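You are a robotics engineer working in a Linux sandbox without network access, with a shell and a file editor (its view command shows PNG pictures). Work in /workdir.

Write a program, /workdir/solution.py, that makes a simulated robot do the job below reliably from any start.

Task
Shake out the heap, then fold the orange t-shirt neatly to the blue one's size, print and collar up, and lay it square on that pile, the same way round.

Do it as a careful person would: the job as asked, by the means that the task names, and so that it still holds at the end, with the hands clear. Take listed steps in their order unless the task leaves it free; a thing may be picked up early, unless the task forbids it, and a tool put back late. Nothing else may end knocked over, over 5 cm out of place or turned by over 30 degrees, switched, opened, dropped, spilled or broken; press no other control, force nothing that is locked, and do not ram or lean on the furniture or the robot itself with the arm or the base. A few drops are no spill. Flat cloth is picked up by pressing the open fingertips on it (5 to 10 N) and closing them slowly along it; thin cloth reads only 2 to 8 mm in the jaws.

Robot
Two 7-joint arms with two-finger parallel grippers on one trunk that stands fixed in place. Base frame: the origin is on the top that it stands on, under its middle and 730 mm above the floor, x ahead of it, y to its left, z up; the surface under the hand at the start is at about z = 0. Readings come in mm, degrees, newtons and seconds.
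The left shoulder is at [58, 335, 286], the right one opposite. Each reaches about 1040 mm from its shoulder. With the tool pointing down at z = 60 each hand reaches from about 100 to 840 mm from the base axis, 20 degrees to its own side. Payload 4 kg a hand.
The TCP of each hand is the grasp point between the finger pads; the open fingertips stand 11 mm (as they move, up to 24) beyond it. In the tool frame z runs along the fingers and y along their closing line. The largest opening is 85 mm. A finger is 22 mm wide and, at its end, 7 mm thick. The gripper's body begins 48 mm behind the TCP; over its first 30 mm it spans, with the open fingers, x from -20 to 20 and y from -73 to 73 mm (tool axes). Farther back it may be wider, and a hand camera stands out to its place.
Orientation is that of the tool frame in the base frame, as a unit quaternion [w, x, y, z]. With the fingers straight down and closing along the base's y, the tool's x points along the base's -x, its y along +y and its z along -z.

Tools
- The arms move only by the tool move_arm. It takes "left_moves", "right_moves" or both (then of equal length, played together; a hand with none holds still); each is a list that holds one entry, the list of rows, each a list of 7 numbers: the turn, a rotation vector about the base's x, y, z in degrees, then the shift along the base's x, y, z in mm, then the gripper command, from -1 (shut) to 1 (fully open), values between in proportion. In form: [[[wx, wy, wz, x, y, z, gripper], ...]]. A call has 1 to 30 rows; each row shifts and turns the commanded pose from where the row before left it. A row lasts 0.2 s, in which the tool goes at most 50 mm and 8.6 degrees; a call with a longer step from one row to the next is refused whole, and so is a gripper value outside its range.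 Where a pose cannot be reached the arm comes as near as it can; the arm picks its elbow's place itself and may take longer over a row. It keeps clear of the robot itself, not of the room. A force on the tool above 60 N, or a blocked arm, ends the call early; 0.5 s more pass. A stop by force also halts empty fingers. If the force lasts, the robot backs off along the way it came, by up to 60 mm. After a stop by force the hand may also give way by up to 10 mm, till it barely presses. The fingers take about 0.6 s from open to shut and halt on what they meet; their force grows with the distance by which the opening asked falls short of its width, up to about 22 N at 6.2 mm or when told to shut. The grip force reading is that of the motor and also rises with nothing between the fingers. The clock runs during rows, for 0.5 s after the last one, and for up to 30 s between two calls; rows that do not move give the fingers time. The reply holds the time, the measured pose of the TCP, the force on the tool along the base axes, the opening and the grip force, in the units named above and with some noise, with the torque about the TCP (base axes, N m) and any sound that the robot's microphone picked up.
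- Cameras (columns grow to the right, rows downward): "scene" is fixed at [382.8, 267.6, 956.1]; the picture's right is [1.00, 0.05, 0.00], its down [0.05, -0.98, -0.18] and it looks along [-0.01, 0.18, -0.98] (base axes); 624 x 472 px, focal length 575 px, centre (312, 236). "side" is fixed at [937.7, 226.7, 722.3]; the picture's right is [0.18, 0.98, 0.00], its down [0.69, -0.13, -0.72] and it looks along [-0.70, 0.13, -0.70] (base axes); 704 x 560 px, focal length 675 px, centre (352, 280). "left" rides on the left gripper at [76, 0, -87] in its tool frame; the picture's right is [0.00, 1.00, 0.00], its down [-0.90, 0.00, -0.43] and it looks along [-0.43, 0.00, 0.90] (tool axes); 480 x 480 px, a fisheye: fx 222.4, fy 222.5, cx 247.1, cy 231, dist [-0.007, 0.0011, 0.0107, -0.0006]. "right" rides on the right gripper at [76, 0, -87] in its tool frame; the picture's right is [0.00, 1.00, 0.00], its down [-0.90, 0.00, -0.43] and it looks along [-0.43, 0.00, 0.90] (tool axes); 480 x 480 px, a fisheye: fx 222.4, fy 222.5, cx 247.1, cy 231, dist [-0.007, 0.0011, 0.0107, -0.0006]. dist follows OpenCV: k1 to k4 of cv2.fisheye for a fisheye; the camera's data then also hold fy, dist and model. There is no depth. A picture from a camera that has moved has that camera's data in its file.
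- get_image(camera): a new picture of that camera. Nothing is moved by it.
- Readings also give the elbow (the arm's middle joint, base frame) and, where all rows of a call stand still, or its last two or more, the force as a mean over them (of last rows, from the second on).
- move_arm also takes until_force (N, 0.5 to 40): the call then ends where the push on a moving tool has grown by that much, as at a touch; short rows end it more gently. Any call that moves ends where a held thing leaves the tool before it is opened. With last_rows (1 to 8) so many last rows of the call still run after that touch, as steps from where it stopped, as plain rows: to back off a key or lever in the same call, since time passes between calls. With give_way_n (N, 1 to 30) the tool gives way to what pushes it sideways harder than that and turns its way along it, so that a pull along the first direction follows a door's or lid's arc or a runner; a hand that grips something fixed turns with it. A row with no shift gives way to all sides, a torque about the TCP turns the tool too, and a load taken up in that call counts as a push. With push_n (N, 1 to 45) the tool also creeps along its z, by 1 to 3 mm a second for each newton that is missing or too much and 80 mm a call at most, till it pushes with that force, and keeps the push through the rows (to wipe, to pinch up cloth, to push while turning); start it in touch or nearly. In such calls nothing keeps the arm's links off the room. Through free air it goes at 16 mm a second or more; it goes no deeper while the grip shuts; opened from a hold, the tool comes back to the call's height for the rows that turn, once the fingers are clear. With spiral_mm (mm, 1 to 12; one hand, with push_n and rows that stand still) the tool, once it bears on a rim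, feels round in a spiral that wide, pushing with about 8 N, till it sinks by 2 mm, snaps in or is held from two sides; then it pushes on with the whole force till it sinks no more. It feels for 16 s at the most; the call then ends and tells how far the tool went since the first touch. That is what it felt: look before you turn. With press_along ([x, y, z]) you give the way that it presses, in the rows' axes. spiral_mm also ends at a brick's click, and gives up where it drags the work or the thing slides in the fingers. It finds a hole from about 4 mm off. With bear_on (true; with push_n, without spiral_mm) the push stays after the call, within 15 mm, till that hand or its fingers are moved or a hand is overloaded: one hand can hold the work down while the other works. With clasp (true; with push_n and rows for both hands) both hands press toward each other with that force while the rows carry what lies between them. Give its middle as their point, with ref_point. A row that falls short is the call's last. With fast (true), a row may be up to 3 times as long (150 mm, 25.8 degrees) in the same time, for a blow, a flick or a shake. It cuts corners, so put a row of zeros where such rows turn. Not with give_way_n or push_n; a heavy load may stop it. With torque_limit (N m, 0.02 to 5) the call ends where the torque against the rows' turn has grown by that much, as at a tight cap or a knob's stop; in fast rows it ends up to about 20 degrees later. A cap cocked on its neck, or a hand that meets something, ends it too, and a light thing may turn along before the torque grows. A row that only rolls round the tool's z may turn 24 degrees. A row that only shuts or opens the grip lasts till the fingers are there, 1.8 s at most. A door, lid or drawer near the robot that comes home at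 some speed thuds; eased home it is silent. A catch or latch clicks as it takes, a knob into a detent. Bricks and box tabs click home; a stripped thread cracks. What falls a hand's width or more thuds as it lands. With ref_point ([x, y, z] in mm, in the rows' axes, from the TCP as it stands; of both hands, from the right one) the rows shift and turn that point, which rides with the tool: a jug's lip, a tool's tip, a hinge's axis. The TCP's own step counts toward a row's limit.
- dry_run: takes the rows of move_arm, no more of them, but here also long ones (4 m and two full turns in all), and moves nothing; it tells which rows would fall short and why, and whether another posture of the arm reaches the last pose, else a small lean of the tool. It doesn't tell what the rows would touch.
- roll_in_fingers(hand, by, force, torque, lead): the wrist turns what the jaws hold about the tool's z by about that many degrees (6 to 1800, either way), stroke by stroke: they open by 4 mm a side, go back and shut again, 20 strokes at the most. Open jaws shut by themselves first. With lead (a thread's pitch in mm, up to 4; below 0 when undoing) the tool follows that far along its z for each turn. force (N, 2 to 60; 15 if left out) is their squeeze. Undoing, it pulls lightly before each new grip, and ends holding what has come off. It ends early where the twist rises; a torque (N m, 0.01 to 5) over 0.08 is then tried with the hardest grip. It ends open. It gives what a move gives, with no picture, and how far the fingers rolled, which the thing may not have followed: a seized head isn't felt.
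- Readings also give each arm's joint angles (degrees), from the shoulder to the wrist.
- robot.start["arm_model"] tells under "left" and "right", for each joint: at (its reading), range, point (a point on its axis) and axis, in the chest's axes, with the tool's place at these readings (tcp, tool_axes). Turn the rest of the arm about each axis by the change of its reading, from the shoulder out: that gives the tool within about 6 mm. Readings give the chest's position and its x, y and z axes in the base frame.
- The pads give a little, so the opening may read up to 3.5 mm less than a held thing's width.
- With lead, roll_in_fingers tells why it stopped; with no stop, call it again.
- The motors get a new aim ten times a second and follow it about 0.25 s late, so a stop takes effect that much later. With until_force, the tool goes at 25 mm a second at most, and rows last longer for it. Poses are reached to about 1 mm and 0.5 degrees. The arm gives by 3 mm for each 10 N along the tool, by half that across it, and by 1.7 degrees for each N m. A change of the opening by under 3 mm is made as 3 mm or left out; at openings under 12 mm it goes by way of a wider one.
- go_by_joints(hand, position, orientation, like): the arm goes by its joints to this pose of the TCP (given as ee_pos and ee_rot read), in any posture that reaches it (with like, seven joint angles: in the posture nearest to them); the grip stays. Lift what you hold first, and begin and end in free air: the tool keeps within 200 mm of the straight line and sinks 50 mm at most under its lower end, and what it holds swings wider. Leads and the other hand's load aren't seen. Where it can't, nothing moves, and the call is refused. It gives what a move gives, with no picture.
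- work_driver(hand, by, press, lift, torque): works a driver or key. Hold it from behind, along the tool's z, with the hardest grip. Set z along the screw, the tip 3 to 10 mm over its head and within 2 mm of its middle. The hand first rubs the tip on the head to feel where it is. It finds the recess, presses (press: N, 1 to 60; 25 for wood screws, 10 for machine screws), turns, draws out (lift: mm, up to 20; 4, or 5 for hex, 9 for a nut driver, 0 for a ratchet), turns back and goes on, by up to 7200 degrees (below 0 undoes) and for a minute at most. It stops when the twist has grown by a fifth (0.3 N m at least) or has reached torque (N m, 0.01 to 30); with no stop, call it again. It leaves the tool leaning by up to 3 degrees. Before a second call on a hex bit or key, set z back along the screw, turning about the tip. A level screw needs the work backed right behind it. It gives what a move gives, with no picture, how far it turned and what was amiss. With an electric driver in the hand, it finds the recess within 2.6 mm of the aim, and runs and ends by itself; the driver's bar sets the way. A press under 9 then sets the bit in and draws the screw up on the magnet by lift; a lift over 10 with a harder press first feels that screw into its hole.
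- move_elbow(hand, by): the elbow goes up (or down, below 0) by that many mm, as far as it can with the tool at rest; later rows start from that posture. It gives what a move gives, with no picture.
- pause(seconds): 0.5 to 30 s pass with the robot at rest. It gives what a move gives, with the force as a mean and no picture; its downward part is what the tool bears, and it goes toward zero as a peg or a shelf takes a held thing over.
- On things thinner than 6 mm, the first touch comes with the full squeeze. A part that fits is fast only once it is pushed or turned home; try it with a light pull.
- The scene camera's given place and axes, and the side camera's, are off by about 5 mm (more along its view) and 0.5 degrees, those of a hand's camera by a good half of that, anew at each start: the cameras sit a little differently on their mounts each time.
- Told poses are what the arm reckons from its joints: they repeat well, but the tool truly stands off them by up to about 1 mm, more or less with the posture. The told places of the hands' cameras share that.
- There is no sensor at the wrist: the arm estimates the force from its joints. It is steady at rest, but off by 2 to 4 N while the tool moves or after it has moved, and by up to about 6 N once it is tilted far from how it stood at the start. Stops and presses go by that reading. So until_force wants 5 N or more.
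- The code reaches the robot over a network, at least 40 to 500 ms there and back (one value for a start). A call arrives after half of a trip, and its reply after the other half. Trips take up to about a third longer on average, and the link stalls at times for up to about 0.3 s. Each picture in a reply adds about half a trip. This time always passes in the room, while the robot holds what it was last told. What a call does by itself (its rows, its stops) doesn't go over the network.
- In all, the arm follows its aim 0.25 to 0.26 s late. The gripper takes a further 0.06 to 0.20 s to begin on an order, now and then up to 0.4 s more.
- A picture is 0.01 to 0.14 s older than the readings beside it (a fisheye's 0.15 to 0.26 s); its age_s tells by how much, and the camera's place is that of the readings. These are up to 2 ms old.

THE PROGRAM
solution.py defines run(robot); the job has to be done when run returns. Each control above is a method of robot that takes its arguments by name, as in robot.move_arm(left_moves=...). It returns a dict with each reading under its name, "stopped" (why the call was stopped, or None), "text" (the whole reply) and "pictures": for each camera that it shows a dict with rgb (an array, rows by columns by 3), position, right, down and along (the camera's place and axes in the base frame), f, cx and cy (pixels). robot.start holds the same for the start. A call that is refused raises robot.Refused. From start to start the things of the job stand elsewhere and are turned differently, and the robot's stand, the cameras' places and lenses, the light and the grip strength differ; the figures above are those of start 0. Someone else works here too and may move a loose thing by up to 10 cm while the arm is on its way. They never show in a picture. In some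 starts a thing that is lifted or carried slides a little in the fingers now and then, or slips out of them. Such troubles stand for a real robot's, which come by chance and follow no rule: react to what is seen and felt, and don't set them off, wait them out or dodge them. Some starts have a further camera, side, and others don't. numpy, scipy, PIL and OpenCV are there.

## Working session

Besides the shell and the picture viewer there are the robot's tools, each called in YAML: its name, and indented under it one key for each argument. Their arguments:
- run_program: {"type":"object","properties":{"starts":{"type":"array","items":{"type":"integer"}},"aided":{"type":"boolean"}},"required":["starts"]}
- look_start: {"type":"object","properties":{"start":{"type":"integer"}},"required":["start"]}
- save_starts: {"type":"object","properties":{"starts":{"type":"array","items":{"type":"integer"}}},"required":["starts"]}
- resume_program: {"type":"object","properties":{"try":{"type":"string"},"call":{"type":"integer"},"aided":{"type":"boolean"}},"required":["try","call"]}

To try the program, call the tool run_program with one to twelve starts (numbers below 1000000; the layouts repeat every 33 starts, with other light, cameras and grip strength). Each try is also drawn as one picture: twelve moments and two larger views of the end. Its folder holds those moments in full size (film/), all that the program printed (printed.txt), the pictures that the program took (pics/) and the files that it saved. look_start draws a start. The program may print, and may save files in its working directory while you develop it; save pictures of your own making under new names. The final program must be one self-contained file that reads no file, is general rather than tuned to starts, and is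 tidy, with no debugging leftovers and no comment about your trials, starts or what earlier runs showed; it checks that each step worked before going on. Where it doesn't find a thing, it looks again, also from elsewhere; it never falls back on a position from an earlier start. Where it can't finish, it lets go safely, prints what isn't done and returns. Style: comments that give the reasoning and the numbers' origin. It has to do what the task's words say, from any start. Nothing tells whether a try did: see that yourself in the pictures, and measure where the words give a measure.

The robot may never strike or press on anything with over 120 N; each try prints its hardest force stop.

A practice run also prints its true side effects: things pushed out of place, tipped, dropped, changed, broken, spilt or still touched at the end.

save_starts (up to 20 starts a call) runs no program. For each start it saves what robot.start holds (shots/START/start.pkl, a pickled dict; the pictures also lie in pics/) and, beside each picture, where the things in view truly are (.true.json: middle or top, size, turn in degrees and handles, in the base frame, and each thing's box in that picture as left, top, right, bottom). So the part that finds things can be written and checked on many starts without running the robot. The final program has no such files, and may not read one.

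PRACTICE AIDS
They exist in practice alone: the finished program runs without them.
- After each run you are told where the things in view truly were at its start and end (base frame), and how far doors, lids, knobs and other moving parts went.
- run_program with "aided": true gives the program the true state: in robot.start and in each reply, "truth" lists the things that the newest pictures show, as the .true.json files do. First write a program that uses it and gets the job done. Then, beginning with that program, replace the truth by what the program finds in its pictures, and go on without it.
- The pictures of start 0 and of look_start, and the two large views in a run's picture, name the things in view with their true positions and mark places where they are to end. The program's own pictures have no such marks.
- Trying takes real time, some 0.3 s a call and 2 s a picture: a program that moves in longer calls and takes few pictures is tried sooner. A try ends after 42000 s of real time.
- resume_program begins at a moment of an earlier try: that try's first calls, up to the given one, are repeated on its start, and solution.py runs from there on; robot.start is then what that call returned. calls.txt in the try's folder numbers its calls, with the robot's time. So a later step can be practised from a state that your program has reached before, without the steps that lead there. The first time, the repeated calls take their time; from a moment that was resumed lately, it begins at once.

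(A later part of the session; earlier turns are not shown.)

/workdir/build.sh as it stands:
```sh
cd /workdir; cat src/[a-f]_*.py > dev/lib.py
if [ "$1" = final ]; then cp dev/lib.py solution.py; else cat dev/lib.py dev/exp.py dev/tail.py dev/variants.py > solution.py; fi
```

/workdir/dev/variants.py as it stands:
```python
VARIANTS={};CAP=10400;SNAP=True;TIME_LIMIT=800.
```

```bash
cd /workdir; cat src/f_job.py
```

```text
# ---------------------------------------------------------------- the job

# How far the shirt hangs under the fingertips when held by one tip, by both sleeves, by the hem.
HANG_BY_TIP, HANG_BY_SLEEVES, HANG_BY_HEM = 480.0, 305.0, SHIRT_LENGTH - BITE
SLEEVE_SPAN = 2 * (CUFF_TOP[0] - 5)
# Points of the flat shirt and the room that each needs; a cuff may lap over what is beside it.
SHIRT_POINTS = covering(SHIRT)
SHIRT_MARGINS = np.interp(np.abs(SHIRT_POINTS[:, 0]), (ARMPIT[0], CUFF_LOW[0], CUFF_TOP[0]), (20, -10, -50))
ONE_HANDED = 5.0  # the cost of folding a side in two goes, which leaves its crease less straight
# From heap to pile takes about 400 s. After this many seconds the shirt is not shaken out again.
TIME_LIMIT = 1600.0


class Job:
    def __init__(self, robot):
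        self.arms = Arms(robot)
        self.scene = Scene(robot, self.arms)
        self.shirt_at = MIDDLE
        self.pile = None
        self.pile_home = None  # where the pile belongs, once it has been pushed aside
        # Where pinches have missed and where the collar has been laid; the same step there would end the same.
        self.missed = self.laid = np.empty((0, 2))

    # ------------------------------------------------------------ gripping and letting go

    def touch_down(self, plan):
        """Play a plan up to its touch; returns how much higher than planned each hand is."""
        arms, hands = self.arms, np.flatnonzero(pinching_hands(plan))
        near, touch = plan[:, TOUCH].copy(), plan[:, TOUCH]
        near[hands, Z] += PILE_TOP + 6  # from here on slowly, in case the pile was pushed under the hand
        arms.must_follow(arms.approach(track(plan[:, HOVER], near)), (TRAVEL, TRAVEL, 30), fast=True)
        if max(map(arms.twisted, hands)) > 70:  # such an arm would run into its joints' ends later on
            arms.must_follow(plan[:, [HOVER]])
            for hand in hands:
                arms.settle(hand, altered(plan[hand, HOVER], z=200))
            arms.must_follow(track(plan[:, HOVER], near), 30)
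        idle = [arms.read(hand, "ft_force")[Z] for hand in (0, 1)]
        for _ in range(2):  # the force is only estimated, so a first stop may be a false one
            if arms.follow(track(touch), 5, until_force=14) or (arms.aim - touch)[hands, Z].max() < 12:
                break
        for _ in range(5):
            # Each hand ends where its force says, whatever the cloth under it turned out to be.
            goal = arms.aim.copy()
            for hand in hands:
                force = arms.read(hand, "ft_force")[Z] - idle[hand]
                above = goal[hand, Z] - touch[hand, Z]
                goal[hand, Z] += -min(above, 8) if force < 3 and above > 2 else (force - PRESS) * GIVE
            if np.abs(goal - arms.aim).max() < 1.3:
                break
            arms.must_follow(track(goal), 4)
        if (goal - touch)[hands, Z].max() > 16:
            raise Setback("the fingers came down on something else than the shirt")
        return (goal[:, Z] - touch[:, Z]).clip(-4, None)

    def pinch(self, plan):
        """Play a plan up to its shut jaws, and check that they hold cloth."""
        self.missed = np.vstack([self.missed, plan[pinching_hands(plan), TOUCH, XY]])
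        higher = self.touch_down(plan)
        self.arms.must_follow(track(altered(plan[:, SHUT], z=plan[:, SHUT, Z] + higher)), 3.5)
        self.check_grip()
        self.missed = self.missed[:0]

    def check_grip(self):
        if not all(self.arms.holds(hand) for hand in (0, 1) if self.arms.aim[hand, WIDTH] == 0):
            raise Setback("the fingers hold no cloth")

    def carry(self, plan, stride=48, fast=False):
        self.arms.must_follow(plan, stride, fast)
        self.check_grip()

    def release(self, plan):
        """Play the three steps that follow the last hold in every track."""
        if not self.arms.follow(plan[:, -3:], (3, 10, 40)):
            self.let_go()

    def shake(self, way):
        top = self.arms.aim
        low = top.copy()
        low[top[:, WIDTH] == 0, XYZ] += [*(30 * way), -100]
        self.carry(track(low, top, top, low, top, top), 110, fast=True)

    def stretch(self, span):
        """Draw the hands apart till the cloth is taut or they are that far apart."""
        arms = self.arms
        line = arms.aim[0, XY] - arms.aim[1, XY]
        apart = np.array([unit(line), -unit(line)])
        if span > length(line) + 6:
            if not arms.follow(track(altered(arms.aim, shift=apart * (span - length(line)) / 2)), 5, until_force=6):
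                arms.follow(track(altered(arms.aim, shift=-apart * 6)))
            self.check_grip()

    def slide(self, plans, routes, cost=0.0):
        """Slide the shirt by the easiest of plans [hands, route]; returns where its route ends."""
        plan, (_, route) = self.arms.easiest(plans, cost)
        plan[:, CARRY:-1, Z] += self.touch_down(plan)[:, None]
        self.arms.must_follow(plan[:, CARRY:], [20] * (len(routes[route]) - 1) + [45])
        self.shirt_at = routes[route, -1, XY]
        return routes[route, -1]

    def put_down(self, hands):
        """Lower the cloth that hangs from these hands onto the roomiest part of the table."""
        heap, aim = 150 * toward(np.arange(0, 360, 45)), self.arms.aim
        spots = np.unique(self.scene.sites(heap, 8)[0].round(), axis=0)
        over = altered(aim, shift=(spots - aim[hands, XY].mean(0))[:, None])
        plans = np.where(np.isin((0, 1), hands)[:, None, None],
                         track(aim, over, pose(over[..., XY], BOARD_TOP + 20, over[..., HEADING])), PARKED[:, None])
        plan, (spot,) = self.arms.easiest(plans, self.scene.crowding(spots[:, None] + heap), 3 * MOST_STRAIN)
        self.arms.follow(plan)
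        self.shirt_at = spots[spot]

    def let_go(self):
        """Put down whatever is held, open the jaws and raise the hands."""
        arms = self.arms
        holding = [hand for hand in (0, 1) if arms.holds(hand) and arms.aim[hand, Z] > 150]
        with contextlib.suppress(NoRoom):
            if holding:
                self.put_down(holding)
        with contextlib.suppress(NoRoom):
            free = altered(arms.aim, z=arms.aim[:, Z] + 12, width=JAWS)
            arms.follow(track(free, altered(free, z=np.maximum(free[:, Z], 160))), (3, 40))

    # ------------------------------------------------------------ making space

    def crowded(self):
        """Even at the best place, laying the shirt out and folding it would take several times the arms' limit."""
        origins, axes = self.scene.sites(SHIRT_POINTS, 8, SHIRT_MARGINS)
        grips = [pinch_poses(placed((side * (HEM_CORNER[0] - CORNER_INSET), 0), origins, axes), axes) for side in (1, -1)]
        lays = [track(*grip, *lay_poses(grip[SHUT], grip[SHUT][:, HEADING], grip[SHUT][:, XY], -axes, HANG_BY_HEM, 15))
                for grip in grips]
        cost = (self.arms.rated(either_way(*lays))[1].min(0) + self.folding_strain(origins, axes)
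                + self.scene.crowding(placed(SHIRT_POINTS, origins[:, None], axes[:, None]), SHIRT_MARGINS))
        return cost.min() > 5 * MOST_STRAIN

    def push_pile(self, way, distance):
        """Tells whether the push was made to its end."""
        arms = self.arms
        arms.obstacles.pop()  # the last of them is the pile
        try:
            plan, _ = arms.easiest(alone(push_track(self.pile, way, distance)))
            arms.must_follow(arms.approach(plan[:, [HOVER]]), TRAVEL, fast=True)
            # The pile slides under a few newtons, so far more means that something else is met.
            arms.must_follow(plan[:, TOUCH:-2], 15, until_force=20)
            self.pile.centre = self.pile.centre + way * distance
            self.scene.blue = filled(self.pile.corners())
            arms.must_follow(plan[:, -2:], 40)
            return True
        except Setback:
            self.let_go()
            return False
        finally:
            self.scene.map_obstacles()

    def push_pile_aside(self, cloth):
        """Push the pile away from the robot, as far as it can be used and brought back; tells whether it went."""
        pile = self.pile = self.scene.find_pile()
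        way = pile.nearest_way(pile.centre)
        distances = np.arange(10, 181, 10)
        shifts = distances[:, None, None] * way
        rims = resampled(pile.corners(), 20) + shifts
        behind = pile.centre + way * (pile.size[1] / 2 + 11 + PUSH_LEAD) + shifts
        # It may stand out over the table's edge by a third of the way to its middle. To lay a shirt
        # on it both hands lean, which adds 190 mm to their reach; to push it back one stands upright.
        allowed = ((lookup(self.scene.edge, rims).min(1) > -40) & (lookup(cloth.depth, rims).max(1) < 10)
                   & (length(pile.centre + shifts - SHOULDERS[:, XY]).max(1) < FARTHEST + 190)
                   & (length(behind - SHOULDERS[:, XY]).min(1) < FARTHEST + 10))
        distance = (distances * allowed.cumprod()).max()
        if distance < 80:
            return False
        if self.pile_home is None:
            self.pile_home = pile.centre
        return self.push_pile(way, distance)

    def put_pile_back(self, packet):
        """The packet rides on the pile and hides it, so it has to show where the pile is."""
        hidden = self.pile.centre - packet.centre
        for _ in range(4):
            off = self.pile_home - self.pile.centre
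            if length(off) < 30:
                self.pile_home = None
                return
            way = self.pile.nearest_way(off)
            self.push_pile(way, off @ way)
            self.shirt_at = self.pile.centre
            self.pile.centre = self.check_top().centre + hidden
        raise Stuck("the shirt lies folded on the pile, but that can't be pushed back")

    # ------------------------------------------------------------ shaking out

    def trail_plan(self, hand):
        """A plan that lays the cloth in one hand out in a line whose far end the other hand reaches."""
        def plans_at(ends, ways):
            heading = azimuth(hand, ends) + wrap(bearing(ways) + 90 - azimuth(hand, ends), 180)
            own = track(*lay_poses(self.arms.aim[hand], heading, ends, ways, HANG_BY_TIP, wipe=10))
            # The far end comes to lie up to 50 mm to either side.
            tips = [placed((side, -HANG_BY_TIP - 10), ends, ways) for side in (-50, 50)]
            second = np.stack([both(hand, own[:, -4:-3], track(*pinch_poses(tip, ways))) for tip in tips])
            girth = 50 * right_of(ways)[:, None]
            cost = self.arms.rated(second)[1].clip(0, 40).mean(0) / 2 + 1 + ways[:, 1] * (1 if hand else -1)
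            return (both(hand, own, PARKED[1 - hand])[None],
                    cost + self.scene.snagging(own[:, 1:3, XY] - girth, own[:, 1:3, XY] + girth))

        shape = covering([(0, 0), (70, -130), (80, -300), (50, -HANG_BY_TIP - 30),
                          (-50, -HANG_BY_TIP - 30), (-80, -300), (-70, -130)])
        return self.scene.best_site(shape, np.where(shape[:, 1] < -200, 20, 0), plans_at)

    def lift_off_pile(self, mask):
        """Take the shirt where both fingers stand on top of the pile, so that they don't push it."""
        middle = MAP_XY.reshape(-1, 2)[depth_inside(mask & self.scene.blue).argmax()]
        ways = toward(np.arange(0, 180, 30))
        self.pinch(self.arms.easiest(alone(track(*pinch_poses(middle - 12 * ways, ways, 1, ground=PILE_TOP + 3))))[0])
        self.carry(track(altered(self.arms.aim, z=PARKED[:, Z] + 80)))
        self.let_go()

    def trail_out(self, tips, outward, cost=0.0):
        """Lift the cloth by one of its tips, shake it and trail it out.

        Returns the hand, which still holds, and the cloth's far tip with its outward direction.
        """
        cost = cost + self.scene.crowding((tips + 15 * outward)[:, None], 10)
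        cost = cost + 6 * (length(tips[:, None] - self.missed) < 40).sum(-1)
        reach = np.array([length(tips - shoulder[XY]) / 1000 for shoulder in SHOULDERS])
        plan, (hand, _, _) = self.arms.easiest(alone(tip_tracks(tips, outward)), cost + SKEW_COSTS[:, None] + reach[:, None])
        self.pinch(plan)
        plan, way = self.trail_plan(hand)
        self.carry(plan[:, :2], 60, fast=True)
        self.shake(way)
        self.carry(plan[:, 2:-3])
        held = self.arms.aim[hand, XY]
        self.shirt_at = held - way * HANG_BY_TIP / 2
        views = self.scene.look(held - way * 0.8 * HANG_BY_TIP, [1 - hand])
        mask = agreed(views, "orange", CLOTH_EDGE, self.scene.table)
        if area(mask) < 80 ** 2:
            raise Setback("the shirt is not where it was trailed out")
        tips, outward, _ = Cloth(views, mask, CLOTH_EDGE).tips()
        far = length(tips - held).argmax()
        return hand, tips[far], outward[far]

    def lay_out(self, plan, way, span):
        """Pinch, lift the cloth in both hands, stretch and shake it, and lay it down."""
        self.pinch(plan)
        line = unit(plan[0, HANGING, XY] - plan[1, HANGING, XY])
        apart = np.array([[line], [-line]]) / 2

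        def as_held(steps):
            spans = [length(q[0, XY] - q[1, XY]) for q in (self.arms.aim, plan[:, HANGING])]
            return altered(steps, shift=apart * min(spans[0] - spans[1], 0))

        self.carry(np.concatenate([plan[:, [LIFTED]], as_held(plan[:, [HANGING]])], 1), 60, fast=True)
        self.stretch(span)
        self.shake(way)
        rest = as_held(plan[:, TOUCHDOWN:])
        self.shirt_at = rest[:, [0, -4], XY].mean((0, 1))
        self.carry(rest[:, :-3], (40, 36, 22))
        self.release(rest)

    def spread(self, pinches, cost):
        """Stretch the shirt between two far corners and lay it down; returns them and the way it was laid."""
        grips = pinches[self.arms.easiest(pinches, cost)[1]]

        def plans_at(ends, ways):
            lines = right_of(ways) * np.where(ways[:, :1] > 0, -1, 1)
            plans = pair_plans(grips, ends, ways, lines, SLEEVE_SPAN, HANG_BY_SLEEVES, wipe=10)
            hems = ends - ways * (HANG_BY_SLEEVES + 10)
            second = both(0, *(track(*pinch_poses(hems + side * lines * HEM_CORNER[0], ways)) for side in (1, -1)))
            hanging = plans[:, :, HANGING:TOUCHDOWN + 1, XY]
            return plans[None], self.arms.rated(second)[1] + self.scene.snagging(hanging[:, 0], hanging[:, 1])

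        top = SLEEVE_SPAN / 2
        shape = covering([(top, 0), (ARMPIT[0], -80), (HEM_CORNER[0], -HANG_BY_SLEEVES - 30),
                          (-HEM_CORNER[0], -HANG_BY_SLEEVES - 30), (-ARMPIT[0], -80), (-top, 0)])
        plan, way = self.scene.best_site(shape, np.where(shape[:, 1] < -200, 15, 0), plans_at)
        self.lay_out(plan, way, SLEEVE_SPAN + 40)
        return plan[:, LAID, XY], way

    def spread_heap(self, cloth):
        """Find two far corners of the cloth by trailing it out, and spread it by them."""
        tips, outward, bluntness = cloth.tips()
        # A sharp tip far from the middle is the likeliest to be a corner of the shirt.
< truncated lines 279-346 >
....array(plans), np.add.outer((0, 0, 5, 5), cost)

        plan, axis = self.scene.best_site(SHIRT_POINTS, SHIRT_MARGINS, plans_at)
        self.laid = np.vstack([self.laid, plan[:, LAID, XY].mean(0) + axis * HANG_BY_HEM])
        self.lay_out(plan, -axis, length(plan[0, HANGING, XY] - plan[1, HANGING, XY]))
        return None, axis

    def shake_out(self):
        """Work on the shirt till it has been laid flat with its print down."""
        held = collar_way = None
        hem_lays, spreads, crowded = 0, 0, None
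        while self.arms.reading["time"] < TIME_LIMIT:
            cloth = self.scene.find_cloth(self.shirt_at)
            self.shirt_at = cloth.centre
            self.pile = self.scene.pile or self.pile or self.scene.find_pile()
            if cloth.flat() and not cloth.print_up and collar_way is not None:
                return cloth
            if area(cloth.mask & self.scene.blue) > 0.4 * area(cloth.mask):
                if self.arms.reading["time"] > TIME_LIMIT - 300:
                    break  # no time to fold it anew, so it had better stay as it is
                self.lift_off_pile(cloth.mask)
                continue
            crowded = self.crowded() if crowded is None else crowded
            if crowded and self.push_pile_aside(cloth):
                crowded = None
                continue
            # The steps that the cloth offers, the most useful first. A tangle that one laying by
            # the hem has left far from the shirt's outline sits in the hem itself.
            steps = [(self.lay_by_hem, cloth, *hem) for hem in cloth.hems()[:1] if hem_lays < (6 if cloth.overlap > 0.83 else 1)]
            if held is not None and not steps:
                steps.append((self.spread_again, cloth, held, collar_way, spreads))
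            for step, *arguments in steps + [(self.spread_heap, cloth)]:
                before = self.arms.reading
                try:
                    held, collar_way = step(*arguments)
                    slid = collar_way is None  # the shirt was only moved to where its hem can be taken
                    hem_lays = hem_lays + (0.5 if slid else 1) if step == self.lay_by_hem else 0
                    spreads = spreads + 1 if step == self.spread_again else 0
                    break
                except NoRoom:
                    if self.arms.reading is not before or step == self.spread_heap:
                        raise
        raise Stuck("the shirt does not lie neatly folded on the pile, and the time is up")

    # ------------------------------------------------------------ folding

    def cramped(self, plans):
        """A cost for plans that pinch at the table's very edge, or pinch or lay cloth against a thing on it."""
        laying = excess(35 - lookup(self.scene.things, plans[..., -2, XY]), 0, 8) * (plans[..., -2, Z] < 80)
        return (np.maximum(self.scene.crowding(plans[..., [TOUCH], XY], 35), laying) * pinching_hands(plans)).max(-1)

    def make_room(self, cloth, plans, cost=0.0):
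        """Slide the shirt, as little as will do, to where the arms can play one of the plans."""
        middle = (0, SHIRT_LENGTH / 2)
        start = np.r_[placed(middle, cloth.origin, cloth.axis), bearing(cloth.axis)]
        shape = local(resampled(outline(cloth.mask), 25), start[XY], cloth.axis)

        def routes_to(origins, axes):
            moves = np.c_[origins - start[XY], wrap(bearing(axes) - start[2])]
            return start + moves[:, None] * np.linspace(0, 1, 5)[:, None]

        def effort(routes):
            return length((routes[:, -1] - start) / (40, 40, 12))

        def cost_at(origins, axes):
            routes = routes_to(origins, axes)
            moved = moved_plans(plans, start, routes[:, -1])
            ease = self.arms.rated(moved)[1] + self.cramped(moved)
            ease = (ease + 4 * np.maximum(ease - MOST_STRAIN / 2, 0) + cost).reshape(len(moved), -1).min(1)
            blocked = excess(self.scene.least_room(shape, start) - self.scene.room_along(shape, routes), 0, 2)
            return ease + blocked + effort(routes)

        shifts = np.vstack([[0, 0], *(radius * toward(np.arange(0, 360, 45)) for radius in (50, 120, 220))])
        goals = np.empty((0, 5))
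        for turns in ((0, -25, 25, -55, 55, -90, 90), (-130, 130, -170, 170)):
            origins, axes, crowding = self.scene.good_sites(shape, 15, cost_at, start[XY] + np.tile(shifts, (len(turns), 1)),
                                                            toward(start[2] + np.repeat(turns, len(shifts))))
            goals = np.vstack([goals, np.c_[origins, axes, cost_at(origins, axes) + crowding]])
            if goals[:, 4].min() < 2 * MOST_STRAIN:
                break
        origins, axes, costs = goals[:, :2], goals[:, 2:4], goals[:, 4]
        if costs.min() > 6 * MOST_STRAIN or effort(routes_to(origins, axes))[costs.argmin()] < 0.2:
            raise NoRoom("the table has no place for the next step")
        # Under one hand the cloth buckles, so it takes two, and they may have to go part of the way at a time.
        shares = np.array([1, 0.6, 0.3])
        routes = routes_to(origins, axes)[costs.argsort()[:24]]
        costs = np.sort(costs)[:24] + (1 - shares[:, None]) * (25 + 2 * effort(routes))
        routes = np.concatenate([start + share * (routes - start) for share in shares])
        pairs = [pair for pair in PRESS_PAIRS if lookup(depth_inside(cloth.mask), placed(pair, start[XY], cloth.axis)).min() > 45]
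        if not pairs:
            raise NoRoom("the shirt lies too crumpled to be slid")
        slides = np.concatenate([either_way(*(slide_track(routes, 3, at) for at in pair)) for pair in pairs])
        goal = self.slide(slides, routes, costs.ravel() + np.repeat(length(np.mean(pairs, 1)) / 30, 2)[:, None])
        cloth.axis = toward(goal[2])
        cloth.origin = goal[XY] - placed(middle, 0, cloth.axis)

    def make_fold(self, cloth, plans, cost=0.0):
        """Make the easiest of the folds, or else make room for it; tells whether it was made."""
        if (self.arms.rated(plans)[1] + self.cramped(plans)).min() > MOST_STRAIN:
            self.make_room(cloth, plans, cost)
            return False
        plan, _ = self.arms.easiest(plans, cost + self.cramped(plans))
        self.pinch(plan)
        self.carry(plan[:, CARRY:-3], 24)
        self.release(plan)
        return True

    def fold_side(self, cloth, side, crease, first):
        """Fold in whatever lies beyond a crease, and keep the cloth's patch, origin and axis up to date.

        Returns how far from the axis the folded side lies at the chest.
        """
        hem_home = None
        for _ in range(6):
            cells = local(MAP_XY[cloth.mask], cloth.origin, cloth.axis) * (side, 1)
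            out, along = cells.T
            hem = (out > crease + 12) & (along < 100)
            # With the hem still out, a folded sleeve leaves the side lying aslant.
            sleeve = (out > crease + (50 if hem.any() else 25)) & (along > ARMPIT[1] - 20)
            points = []
            if sleeve.any():
                tip = along[sleeve & (out > out[sleeve].max() - 25)].mean()
                points.append(2 * [(np.percentile(out[np.abs(along - tip) < 10], 99.5), tip)])
            if hem.any():
                corner = along[hem][(out - along)[hem].argmax()] + CORNER_INSET
                point = (np.percentile(out[np.abs(along - corner) < 10], 99.5), corner)
                hem_home = hem_home or point
                points.append([point, hem_home])
            if not points:
                return ((out > 0) & (np.abs(along - 290) < 90)).sum() * CELL ** 2 / 180
            insets = np.array([0, SLEEVE_INSET][:1 + sleeve.any()])
            main = np.array([flap_track(cloth.origin, cloth.axis, side, crease, *points[0], inset) for inset in insets])
            others = [flap_track(cloth.origin, cloth.axis, side, crease, *pair) for pair in points[1:]]
            plans = np.concatenate([alone(main), *(either_way(main, other) for other in others)])
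            self.make_fold(cloth, plans, np.add.outer(ONE_HANDED * (np.arange(len(plans)) < 2), insets / 6))
            _, cloth.mask = self.scene.find_orange(self.shirt_at, 2 * CLOTH_EDGE)
            unfolded = (np.abs(SHIRT_RIM[:, 0]) < crease - 15) | (ON_BODY & (SHIRT_RIM[:, 0] * side < 0) & first)
            cloth.origin, cloth.axis = matched(cloth.origin, cloth.axis, cKDTree(outline(cloth.mask)), unfolded)
        raise Setback("a side does not stay folded")

    def fold(self, cloth):
        """Fold the flat shirt to the pile's size, which brings the print up."""
        freer = min((1, -1), key=lambda side: self.side_strain(cloth.origin, cloth.axis, side))
        half_width = self.pile.size[0] / 2
        # The last fold spreads each side by 4 mm. The second side makes up for some of the first one's error.
        lacking = half_width - 4 - self.fold_side(cloth, freer, half_width, True)
        self.fold_side(cloth, -freer, half_width + np.clip(0.6 * lacking, -6, 6), False)
        for _ in range(7):
            strip = Box(cloth.mask, cloth.axis)
            cloth.origin, cloth.axis = strip.point(0, -0.5), strip.axis
            (shoulders, width), (hem, _) = strip.section(0.38), strip.section(-0.38)
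            inward = unit(hem - shoulders)
            collar = shoulders - inward * 0.12 * strip.size[1]
            plans = cross_fold_plans(collar, inward, np.clip(width / 2, 80, 100), self.pile.size[1])
            if self.make_fold(cloth, plans):
                self.shirt_at = strip.point(0, -0.25)
                return
            _, cloth.mask = self.scene.find_orange(self.shirt_at, 2 * CLOTH_EDGE)
        raise Setback("the arms have no room for the last fold")

    # ------------------------------------------------------------ stacking

    def find_packet(self, ground, tolerance):
        """The folded shirt, which has to be neat and within a tolerance of the pile's size."""
        z = ground + 3 * CLOTH_EDGE
        views, mask = self.scene.find_orange(self.shirt_at, z)
        packet = find_folded(views, "orange", z, mask)
        if not packet or packet.sticks_out > 15 or np.abs(packet.size - self.pile.size).max() > tolerance:
            raise Setback("the shirt is not folded neatly")
        return packet, views

    def slide_packet(self, packet):
        """Slide the packet to where both hands can take it, or as far toward that as one hand can."""
        shape, start = resampled(packet.shape(), 25), np.r_[packet.centre, bearing(packet.axis)]

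        def cost_at(centres, axes):
            effort = length(np.c_[centres - packet.centre, angle_between(axes, packet.axis)] / (100, 100, 40))
            return effort + 2 * self.least_strain(stack_plans(centres, axes, packet.size, self.pile, LANDINGS[2]))

        centres, axes, crowding = self.scene.good_sites(shape, 60, cost_at, *self.scene.sites(shape, 3, 60))
        routes, cost = self.scene.routes(shape, start, np.c_[centres, bearing(axes)], cost_at(centres, axes) + crowding)
        self.slide(alone(slide_track(routes, PACKET_LAYERS - 1)), routes, cost)

    def lay_on_pile(self, plan):
        self.pinch(plan)
        self.carry(plan[:, CARRY:-7], 30)
        self.carry(plan[:, -7:-3], (30, 30, 20, 14))
        self.release(plan)
        self.shirt_at = self.pile.centre

    def draw_home(self, packet_length):
        """Draw the packet by its fold into the pile's middle; its collar end trails out flat."""
        pile = self.pile
        home = pile.centre - pile.axis * packet_length / 2
        for _ in range(3):
            laid = Box(self.scene.find_orange(self.shirt_at, PILE_TOP + 3 * CLOTH_EDGE)[1], pile.axis)
            if not 12 < (laid.point(0, -0.5) - home) @ pile.axis < 130:
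                return
            plan, _ = self.arms.easiest(alone(tow_track(laid, home, pile.axis)))
            try:
                self.pinch(plan)
                self.carry(plan[:, CARRY:-3], 12)
                self.release(plan)
            except Setback:
                self.let_go()

    def misfit(self, packet):
        """How far the packet's corners lie from the pile's edges."""
        return np.abs(local(packet.corners(), self.pile.centre, self.pile.axis) - self.pile.shape()).max()

    def check_top(self):
        """The shirt on the pile, which has to be neat and to hide the blue one."""
        packet, views = self.find_packet(PILE_TOP, 22)
        # The pile may have been moved since it was last seen. The first 15 mm of it that stand out lie in shade.
        bare = opened(agreed(views, "blue", PILE_TOP - 6, depth_inside(packet.mask) > -30), 12) & self.scene.table
        if (bare & (depth_inside(filled(packet.corners())) < -10)).any():
            raise Setback("the folded shirt does not cover the pile")
        # On a smooth top the print's middle is 150 to 160 mm from the collar's end.
        if (packet.point(0, 0.5) - packet.print_at) @ packet.axis < 143:
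            raise Setback("the collar end is tucked under")
        if packet.print_area < 0.72 * PRINT_AREA:
            raise Setback("a pleat lies across the print")
        return packet

    def check_stack(self):
        packet = self.check_top()
        if self.misfit(packet) > 22:
            raise Setback("the folded shirt does not lie square on the pile")
        return packet

    def stack(self):
        for most_strain in np.linspace(9, 2 * MOST_STRAIN, 5):
            packet, _ = self.find_packet(0, 27)  # carrying it still evens out its size
            self.pile = self.scene.find_pile()
            plans = np.array([stack_plans(packet.centre, packet.axis, packet.size, self.pile, landing) for landing in LANDINGS])
            with contextlib.suppress(NoRoom):
                plan, _ = self.arms.easiest(plans, LANDING_COSTS[:, None] + STACK_LEANS[:, 2] / 8, max(most_strain, MOST_STRAIN))
                if strain(plan[:, :CARRY], self.arms.obstacles) + self.cramped(plan) < most_strain:
                    break
            self.slide_packet(packet)
        else:
            raise Setback("the hands have no room to take the folded shirt")
        self.lay_on_pile(plan)
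        self.draw_home(packet.size[1])
        packet = self.check_stack()
        if self.pile_home is not None:
            self.put_pile_back(packet)

    def finish(self):
        self.shirt_at = self.scene.survey()
        while True:
            try:
                self.fold(self.shake_out())
                return self.stack()
            except Setback as setback:
                print(f"Starting over: {setback}.")
                self.let_go()


def run(robot):
    job = Job(robot)
    try:
        job.finish()
    except (Stuck, Setback) as reason:
        job.let_go()
        print(f"Not done: {reason}.")
        if job.pile_home is not None:
            print("The pile was pushed aside to make space and is not back in its place.")
```

```bash
cd /workdir; cp solution.py dev/solution_020.py; sh build.sh final; cp solution.py dev/final_candidate.py; python -m py_compile solution.py && echo ok; diff -rq src dev/src_020; printf 'def run(robot):\n    raise RuntimeError("no job attempted")\n' > solution.py
```

```text
ok
```

run_program:
  starts: [0]
  aided: true

```text
start 0: the program crashed; ended at 0 s after 0 calls; force stops 0; side effects: none; picture: runs/021_start0/film.png
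truly, at the start (base frame, mm): orange t-shirt middle [509.0, 285.0, 32.0], its own corners (two of the hem, then the upper outer ends) [[557.0, 323.0, 1.0], [512.0, 294.0, 2.0], [423.0, 350.0, 1.0], [593.0, 256.0, 1.0]], the middle of its top edge [426.0, 245.0, 4.0], 20% lying open; folded blue t-shirt middle [277.0, 468.0, 31.0], turned 133.0 degrees; folded green t-shirt middle [271.0, 477.0, 10.0], turned 130.0 degrees
truly, at the end (base frame, mm): orange t-shirt middle [509.0, 285.0, 32.0], its own corners (two of the hem, then the upper outer ends) [[557.0, 323.0, 1.0], [512.0, 294.0, 2.0], [423.0, 350.0, 1.0], [593.0, 256.0, 1.0]], the middle of its top edge [426.0, 245.0, 4.0], 20% lying open; folded blue t-shirt middle [277.0, 468.0, 31.0], turned 133.0 degrees; folded green t-shirt middle [271.0, 477.0, 10.0], turned 130.0 degrees
Traceback (most recent call last):
  File "solution.py", line 2, in run
    raise RuntimeError("no job attempted")
RuntimeError: no job attempted
```

```bash
cd /workdir; cp dev/final_candidate.py solution.py; wc -l solution.py
```

```text
1828 solution.py
```

```bash
cd /workdir; cat src/e_tracks.py
```

```text
# ---------------------------------------------------------------- the hands' tracks

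# A pinch sets one finger this far inside the cloth's edge and the other just outside it.
BITE = 34.0
LAYER = 1.3  # one layer of the cloth under a fingertip
GIVE = 0.3  # the arm yields this many mm for each N along the tool
PRESS = 7.0  # flat cloth is picked up with 5 to 10 N
TOE = 1.5  # the outer fingertip ends this far above the table, low enough to catch the edge's layers


def pinch_poses(edge, inward, layers=2, bite=BITE, splay=UPRIGHT, ground=0.0):
    """Above an edge, on it, and shut on it.

    The hand moves inward as the jaws close, so the inner finger stands still and
    the outer one gathers the edge: the rest of the cloth stays where it lies.
    """
    width = 5 * round(bite / 5) + 10
    z = ground + layers * LAYER - PRESS * GIVE + corner_drop(splay)
    # Lean so that the outer finger, which has no cloth under it, comes near the table too.
    step = max(layers * LAYER - TOE, 0)
    lean = splay + inward * np.degrees(step / width)
    heading = bearing(inward) + 90
    middle = edge + inward * (bite - width / 2)
    return [pose(middle, ground + 120, heading, lean, width),
            pose(middle, z - step / 2 - shortening(width), heading, lean, width),
            pose(middle + inward * (width / 2 - 2), z - step / 2 + 0.3, heading, lean)]


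# A tip can be pinched from somewhat aside too, where the arm has no room for more.
SKEWS = np.array([0, -30, 30, -60, 60, -90, 90])
SKEW_COSTS = np.abs(SKEWS / 25)


def tip_tracks(tips, outward):
    return np.array([track(*pinch_poses(tips - outward * abs(skew) / 5, -toward(bearing(outward) + skew), 3)) for skew in SKEWS])


def lay_poses(grip, heading, end, way, hang, wipe):
    """From a grip up till the cloth hangs free, then down a slope that trails it out behind the hand.

    The slope is flatter than 45 degrees, so the cloth is dragged a little, which
    turns its lowest edge backward and pulls it straight.
    """
    return [altered(grip, z=min(0.75 * hang, 330)),
            pose(end - way * hang, min(hang + 110, 540), heading),
            pose(end - way * (hang + DRAG), hang + 20, heading),
            pose(end - way * 70, 75, heading),
            *release_poses(end, way, 20, heading, wipe=wipe)]


DRAG = 60  # how far cloth is dragged as it is laid; less leaves its lowest edge tucked under
LIFTED, HANGING, TOUCHDOWN, LAID = CARRY, CARRY + 1, CARRY + 2, CARRY + 4
WIPE = 40  # a little more than the bite, so that the finger passes the edge
# How wide the jaws open to let go. The loop gathered from a stack of layers
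# springs apart and stays wedged between them unless they open wide.
NARROW, WIDE = 35, 65


def release_poses(end, way, z, heading, lean=UPRIGHT, width=NARROW, wipe=WIPE):
    """Down, open while going on, and away.

    The rear finger stays nearly in place as the jaws open; going on, it wipes
    the pinched edge over, so that it falls flat.
    """
    return [pose(end, z, heading, lean), pose(end + way * (width / 2 - 7.5), z - 3, heading, lean, width),
            pose(end + way * wipe, z - 6, heading, lean, width),
            pose(end + way * (2.3 * wipe - WIPE), z + 90, heading, lean, max(width, JAWS))]


def pair_plans(grips, ends, ways, lines, span, hang, wipe=WIPE):
    """Plans that take cloth with both hands and lay it along ways, the left hand at +line, the right at -line."""
    before = wrap(bearing(grips[0, SHUT, XY] - grips[1, SHUT, XY]) - 90)
    turn = wrap(bearing(lines) - 90) - before  # the way round in which the arms don't cross
    return np.stack([track(*grip, *lay_poses(grip[SHUT], grip[SHUT, HEADING] + turn, ends + side * lines * span / 2,
                                             ways, hang, wipe)) for grip, side in zip(grips, (1, -1))], -3)


CORNER_INSET = 15.0  # half a finger's width and the cameras' error


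def hem_track(corner, other, inward):
    """The jaws have to close along the shirt; pinched aslant, the hem stays rolled up."""
    return track(*pinch_poses(corner + unit(other - corner) * CORNER_INSET, inward))


KEY_STEPS = [HOVER, TOUCH, SHUT, -2, -1]  # enough of a fold to judge it by
ROUNDING = 10.0  # cloth that a fold's round bend takes up beyond a sharp crease


def fold_track(edge, inward, travel, layers, z, arch, bite=BITE, splay=UPRIGHT, aside=0.0, **release):
    """Take an edge and lay it down 'travel' farther in, on an arc that rises 'arch' above the straight way."""
    grip = pinch_poses(edge, inward, layers, bite, splay)
    heading = grip[SHUT][..., HEADING]
    reach = max(travel / 2 - bite, 5)
    arc = [pose(placed((aside * a / np.pi, travel / 2 - reach * np.cos(a)), edge, inward),
                z * a / np.pi + arch * np.sin(a), heading, splay) for a in np.radians([45, 90, 135])]
    # Hands that draw the cloth apart on their way go on doing so as they let go.
    end, way = placed((aside, travel / 2 + reach), edge, inward), placed((aside / 40, 1), 0, inward)
    return track(*grip, *arc, *release_poses(end, way, z, heading, splay, **release))


def flap_track(origin, axis, side, half_width, point, home, inset=0.0):
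    """Fold a point (out, along) of a side's edge to the mirror image of its home, where it first lay.

    The hem end is made narrower, so that the collar end covers it after the last fold.
    """
    at_hem = point[1] < ARMPIT[1] / 2
    crease = half_width - 8 * at_hem
    move = np.subtract((2 * crease + ROUNDING - home[0], home[1]), point)
    inward = placed(unit(move) * (side, 1), 0, axis)
    travel = length(move) - 2 * inset
    # The arc is too flat to drag the rest along. A wipe would push the sleeve's long flap out of square.
    return fold_track(placed(np.multiply(point, (side, 1)), origin, axis) + inset * inward, inward, travel, 2,
                      22 if at_hem else 28, 0.55 * max(travel / 2 - BITE, 5) + 20, wipe=WIPE if at_hem else 10)


# Where a thing is in the way at a sleeve's tip, the sleeve is pinched this much farther in.
SLEEVE_INSET = 25.0

# The collar's ends stand out, so the shoulders beside them are taken with a deeper bite.
SHOULDER_BITE = 45.0
# Hands that work side by side lean apart by this much, and may both lean one way besides.
SPLAY = 14.0
COMMON_LEANS = (0, -SPLAY, SPLAY)
# The packet is folded this much shorter than the pile: it grows by up to 10 mm as it is carried,
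# and what its collar half lacks, its hem half gains for the fingers to hold.
SHORTFALL = 8.0


def cross_fold_plans(collar, inward, half_width, packet_length):
    """Both hands fold the strip's collar end over its hem end. They take it where the sides lie on it.

    The strip is stiff: on an arc much lower than half the packet's length it pushes the hem half along.
    Let go 60 mm up, the pinched collar springs straight before it touches anything.
    """
    travel = 2 * (packet_length - SHORTFALL)
    # The collar's tips end the strip, 8 mm beyond the shoulders. The hands part by 12 mm to keep the top smooth.
    return np.concatenate([
        either_way(*(fold_track(placed((side * (half_width - 20), 8), collar, inward), inward, travel, 4, 60, 83,
                                SHOULDER_BITE, right_of(inward) * (lean - side * SPLAY), 6 * side, width=60, wipe=wipe)
                     for side in (1, -1)))
        for wipe in (45, 20) for lean in COMMON_LEANS])


PACKET_LAYERS = 8
# The packet is held this far from its fold. Its hem half is 165 to 190 mm long, and
# a hem that reaches less than 15 mm into the pinch may slip out of it.
HOLD = 137.0
# So deep a pinch leaves the collar standing in an arch on whatever it is let go over. The packet is
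# therefore laid too far, with its collar beyond the pile's end, and then drawn home by its fold.
# From the pile's fold edge: where the hanging packet starts down, and where its fold comes to lie.
# The first pair is best; the next ones suit a far pile, the last ones one beside an arm's column.
LANDINGS = np.array([(-45, 55), (-10, 55), (25, 55), (60, 60), (80, 75), (-45, 35), (-45, 20)])
LANDING_COSTS = np.array([0, 0.5, 1.5, 3, 5, 3, 6])
# The hands' lean aside at the packet and at the pile, and forward where the pile lies close to an arm's column.
STACK_LEANS = np.array(list(itertools.product(COMMON_LEANS, COMMON_LEANS, (0, 30))))
LAY_BACK = 25.0  # the hands lean back by this much as the packet comes down, to reach beyond the pile
LAY_HEIGHT = PILE_TOP + 60
STRETCH = 6.0  # each hand draws the packet this much outward, so that it doesn't sag between them


def stack_plans(centres, axes, size, pile, landing):
    """Both hands lift the packet by its open end and lay it on the pile, fold first.

    Shoulders and hem are held together, so no fold can open.
    """
    half_span, bite = min(size[0], pile.size[0]) / 2 - 23, np.clip(size[1] - 10 - HOLD, 50, 75)
    lines, across = right_of(axes), right_of(pile.axis)  # toward the left hand
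    before = wrap(bearing(lines) - 90) + 90
    turn = wrap(bearing(across) - 90) + 90 - before  # the way round in which the arms don't cross
    folds, edge = centres - axes * size[1] / 2, pile.point(0, -0.5)
    start, last = landing[0], landing[1] + HOLD - 5  # the sloping packet spans a little less than its length
    hang = PILE_TOP + HOLD + 12  # the round fold stretches as it hangs
    slope = (start, hang + 20), (max(start + 30, 25), hang - 26), (last - 25, LAY_HEIGHT + 12)

    def hand_track(hand, first_lean, last_lean, forward):
        side = (1, -1)[hand]
        grip = pinch_poses(folds + axes * (HOLD + bite) + side * half_span * lines, -axes, PACKET_LAYERS, bite,
                           lines * (first_lean - side * SPLAY))
        carried = []
        for share in np.linspace(0, 1, 4):
            line, heading = toward(before + share * turn), grip[SHUT][..., HEADING] + share * turn
            middle = (1 - share) * (folds + 50 * axes) + share * (edge + (start + 70) * pile.axis)
            lean = line * ((1 - share) * first_lean + share * last_lean - side * SPLAY) + share * (forward - LAY_BACK) * pile.axis
            carried.append(pose(middle + side * (half_span + share * STRETCH) * line, hang + 30, heading, lean))
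        lane = edge + side * (half_span + STRETCH) * across
        carried += [pose(lane + along * pile.axis, z, heading, lean) for along, z in slope]
        end = within_reach(hand, pose(lane + last * pile.axis, LAY_HEIGHT, heading, lean + LAY_BACK * pile.axis))
        # In a leant hand one of the opening fingers sinks. Next to a column there is little room to go on.
        high = LAY_HEIGHT + np.abs(WIDE / 2 * finger_axis(end)[..., XY] @ pile.axis)
        onward = (15 if forward else WIDE / 2 - 5) * pile.axis
        return track(*grip, *carried, end, altered(end, high, WIDE, onward), altered(end, high + 10, WIDE, onward),
                     altered(end, high + 50, WIDE, onward - 0.7 * forward * pile.axis))

    return np.array([both(0, hand_track(0, *leans), hand_track(1, *leans)) for leans in STACK_LEANS])


TOW_BITE = 40.0  # the fold is round and thick, so it takes a deeper bite than an edge
SPRING_BACK = 6.0  # a drawn fold goes back this far as it is let go


def tow_track(laid, home, axis):
    """Take the middle of the fold of the packet that is laid on the pile, and draw it home just clear of the pile."""
    grip = pinch_poses(laid.point(0, -0.5), laid.axis, PACKET_LAYERS, TOW_BITE, ground=PILE_TOP)
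    heading, z = grip[SHUT][HEADING] + wrap(bearing(axis) - bearing(laid.axis)), PILE_TOP + 25
    end = home + (TOW_BITE - 2 - SPRING_BACK) * axis
    return track(*grip, pose(grip[SHUT][XY] - 8 * axis, z, heading), *release_poses(end, -axis, z, heading, width=60))


# Where two hands may press on the flat or the side-folded shirt, as (across, along) from its middle.
PRESS_PAIRS = np.array([[(0, -110), (0, 110)], [(0, -160), (0, 160)], [(0, -160), (0, 40)], [(0, -40), (0, 160)],
                        [(-30, -110), (30, 110)], [(30, -110), (-30, 110)], [(-100, 0), (100, 0)]])


def slide_track(routes, layers, at=(0, 0)):
    """Press with wide open jaws on a point of the cloth and slide that along routes [..., step, (x, y, bearing)]."""
    steps = pose(placed(at, routes[..., XY], toward(routes[..., 2])),
                 layers * LAYER - PRESS * GIVE - shortening(85), routes[..., 2], width=85)
    first, last = steps[..., :1, :], steps[..., -1:, :]
    return np.concatenate([altered(first, z=120), first, steps, altered(last, z=120)], -2)


PUSH_LEAD = 30.0  # the fingers come down this far behind the pile; its lower shirt may stick out by 10 mm


def push_track(pile, way, distance):
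    """Push the pile along one of its axes. Wide open fingers, 6 mm above the table, keep both shirts straight."""
    touching = pile.centre - way * (np.abs(local(way, 0, pile.axis)) @ pile.size / 2 + 11)  # a finger is 22 mm wide
    low = 6 - shortening(85)
    steps = (-PUSH_LEAD, 120), (-PUSH_LEAD, low), (distance, low), (distance - PUSH_LEAD, low), (distance - PUSH_LEAD, 120)
    return track(*(pose(touching + way * along, z, bearing(way), width=85) for along, z in steps))


def moved_plans(plans, start, goals):
    """Plans [goal, ...] for cloth that has been slid from start to goals, each (x, y, bearing)."""
    goals = goals.reshape((-1,) + (1,) * (plans.ndim - 1) + (3,))
    old, new = toward(start[2]), toward(goals[..., 2])
    moved = pose(placed(local(plans[..., XY], start[XY], old), goals[..., XY], new), plans[..., Z],
                 plans[..., HEADING] + goals[..., 2] - start[2], placed(local(plans[..., LEAN], 0, old), 0, new),
                 plans[..., WIDTH])
    return np.where(pinching_hands(plans)[..., None, None], moved, plans)
```

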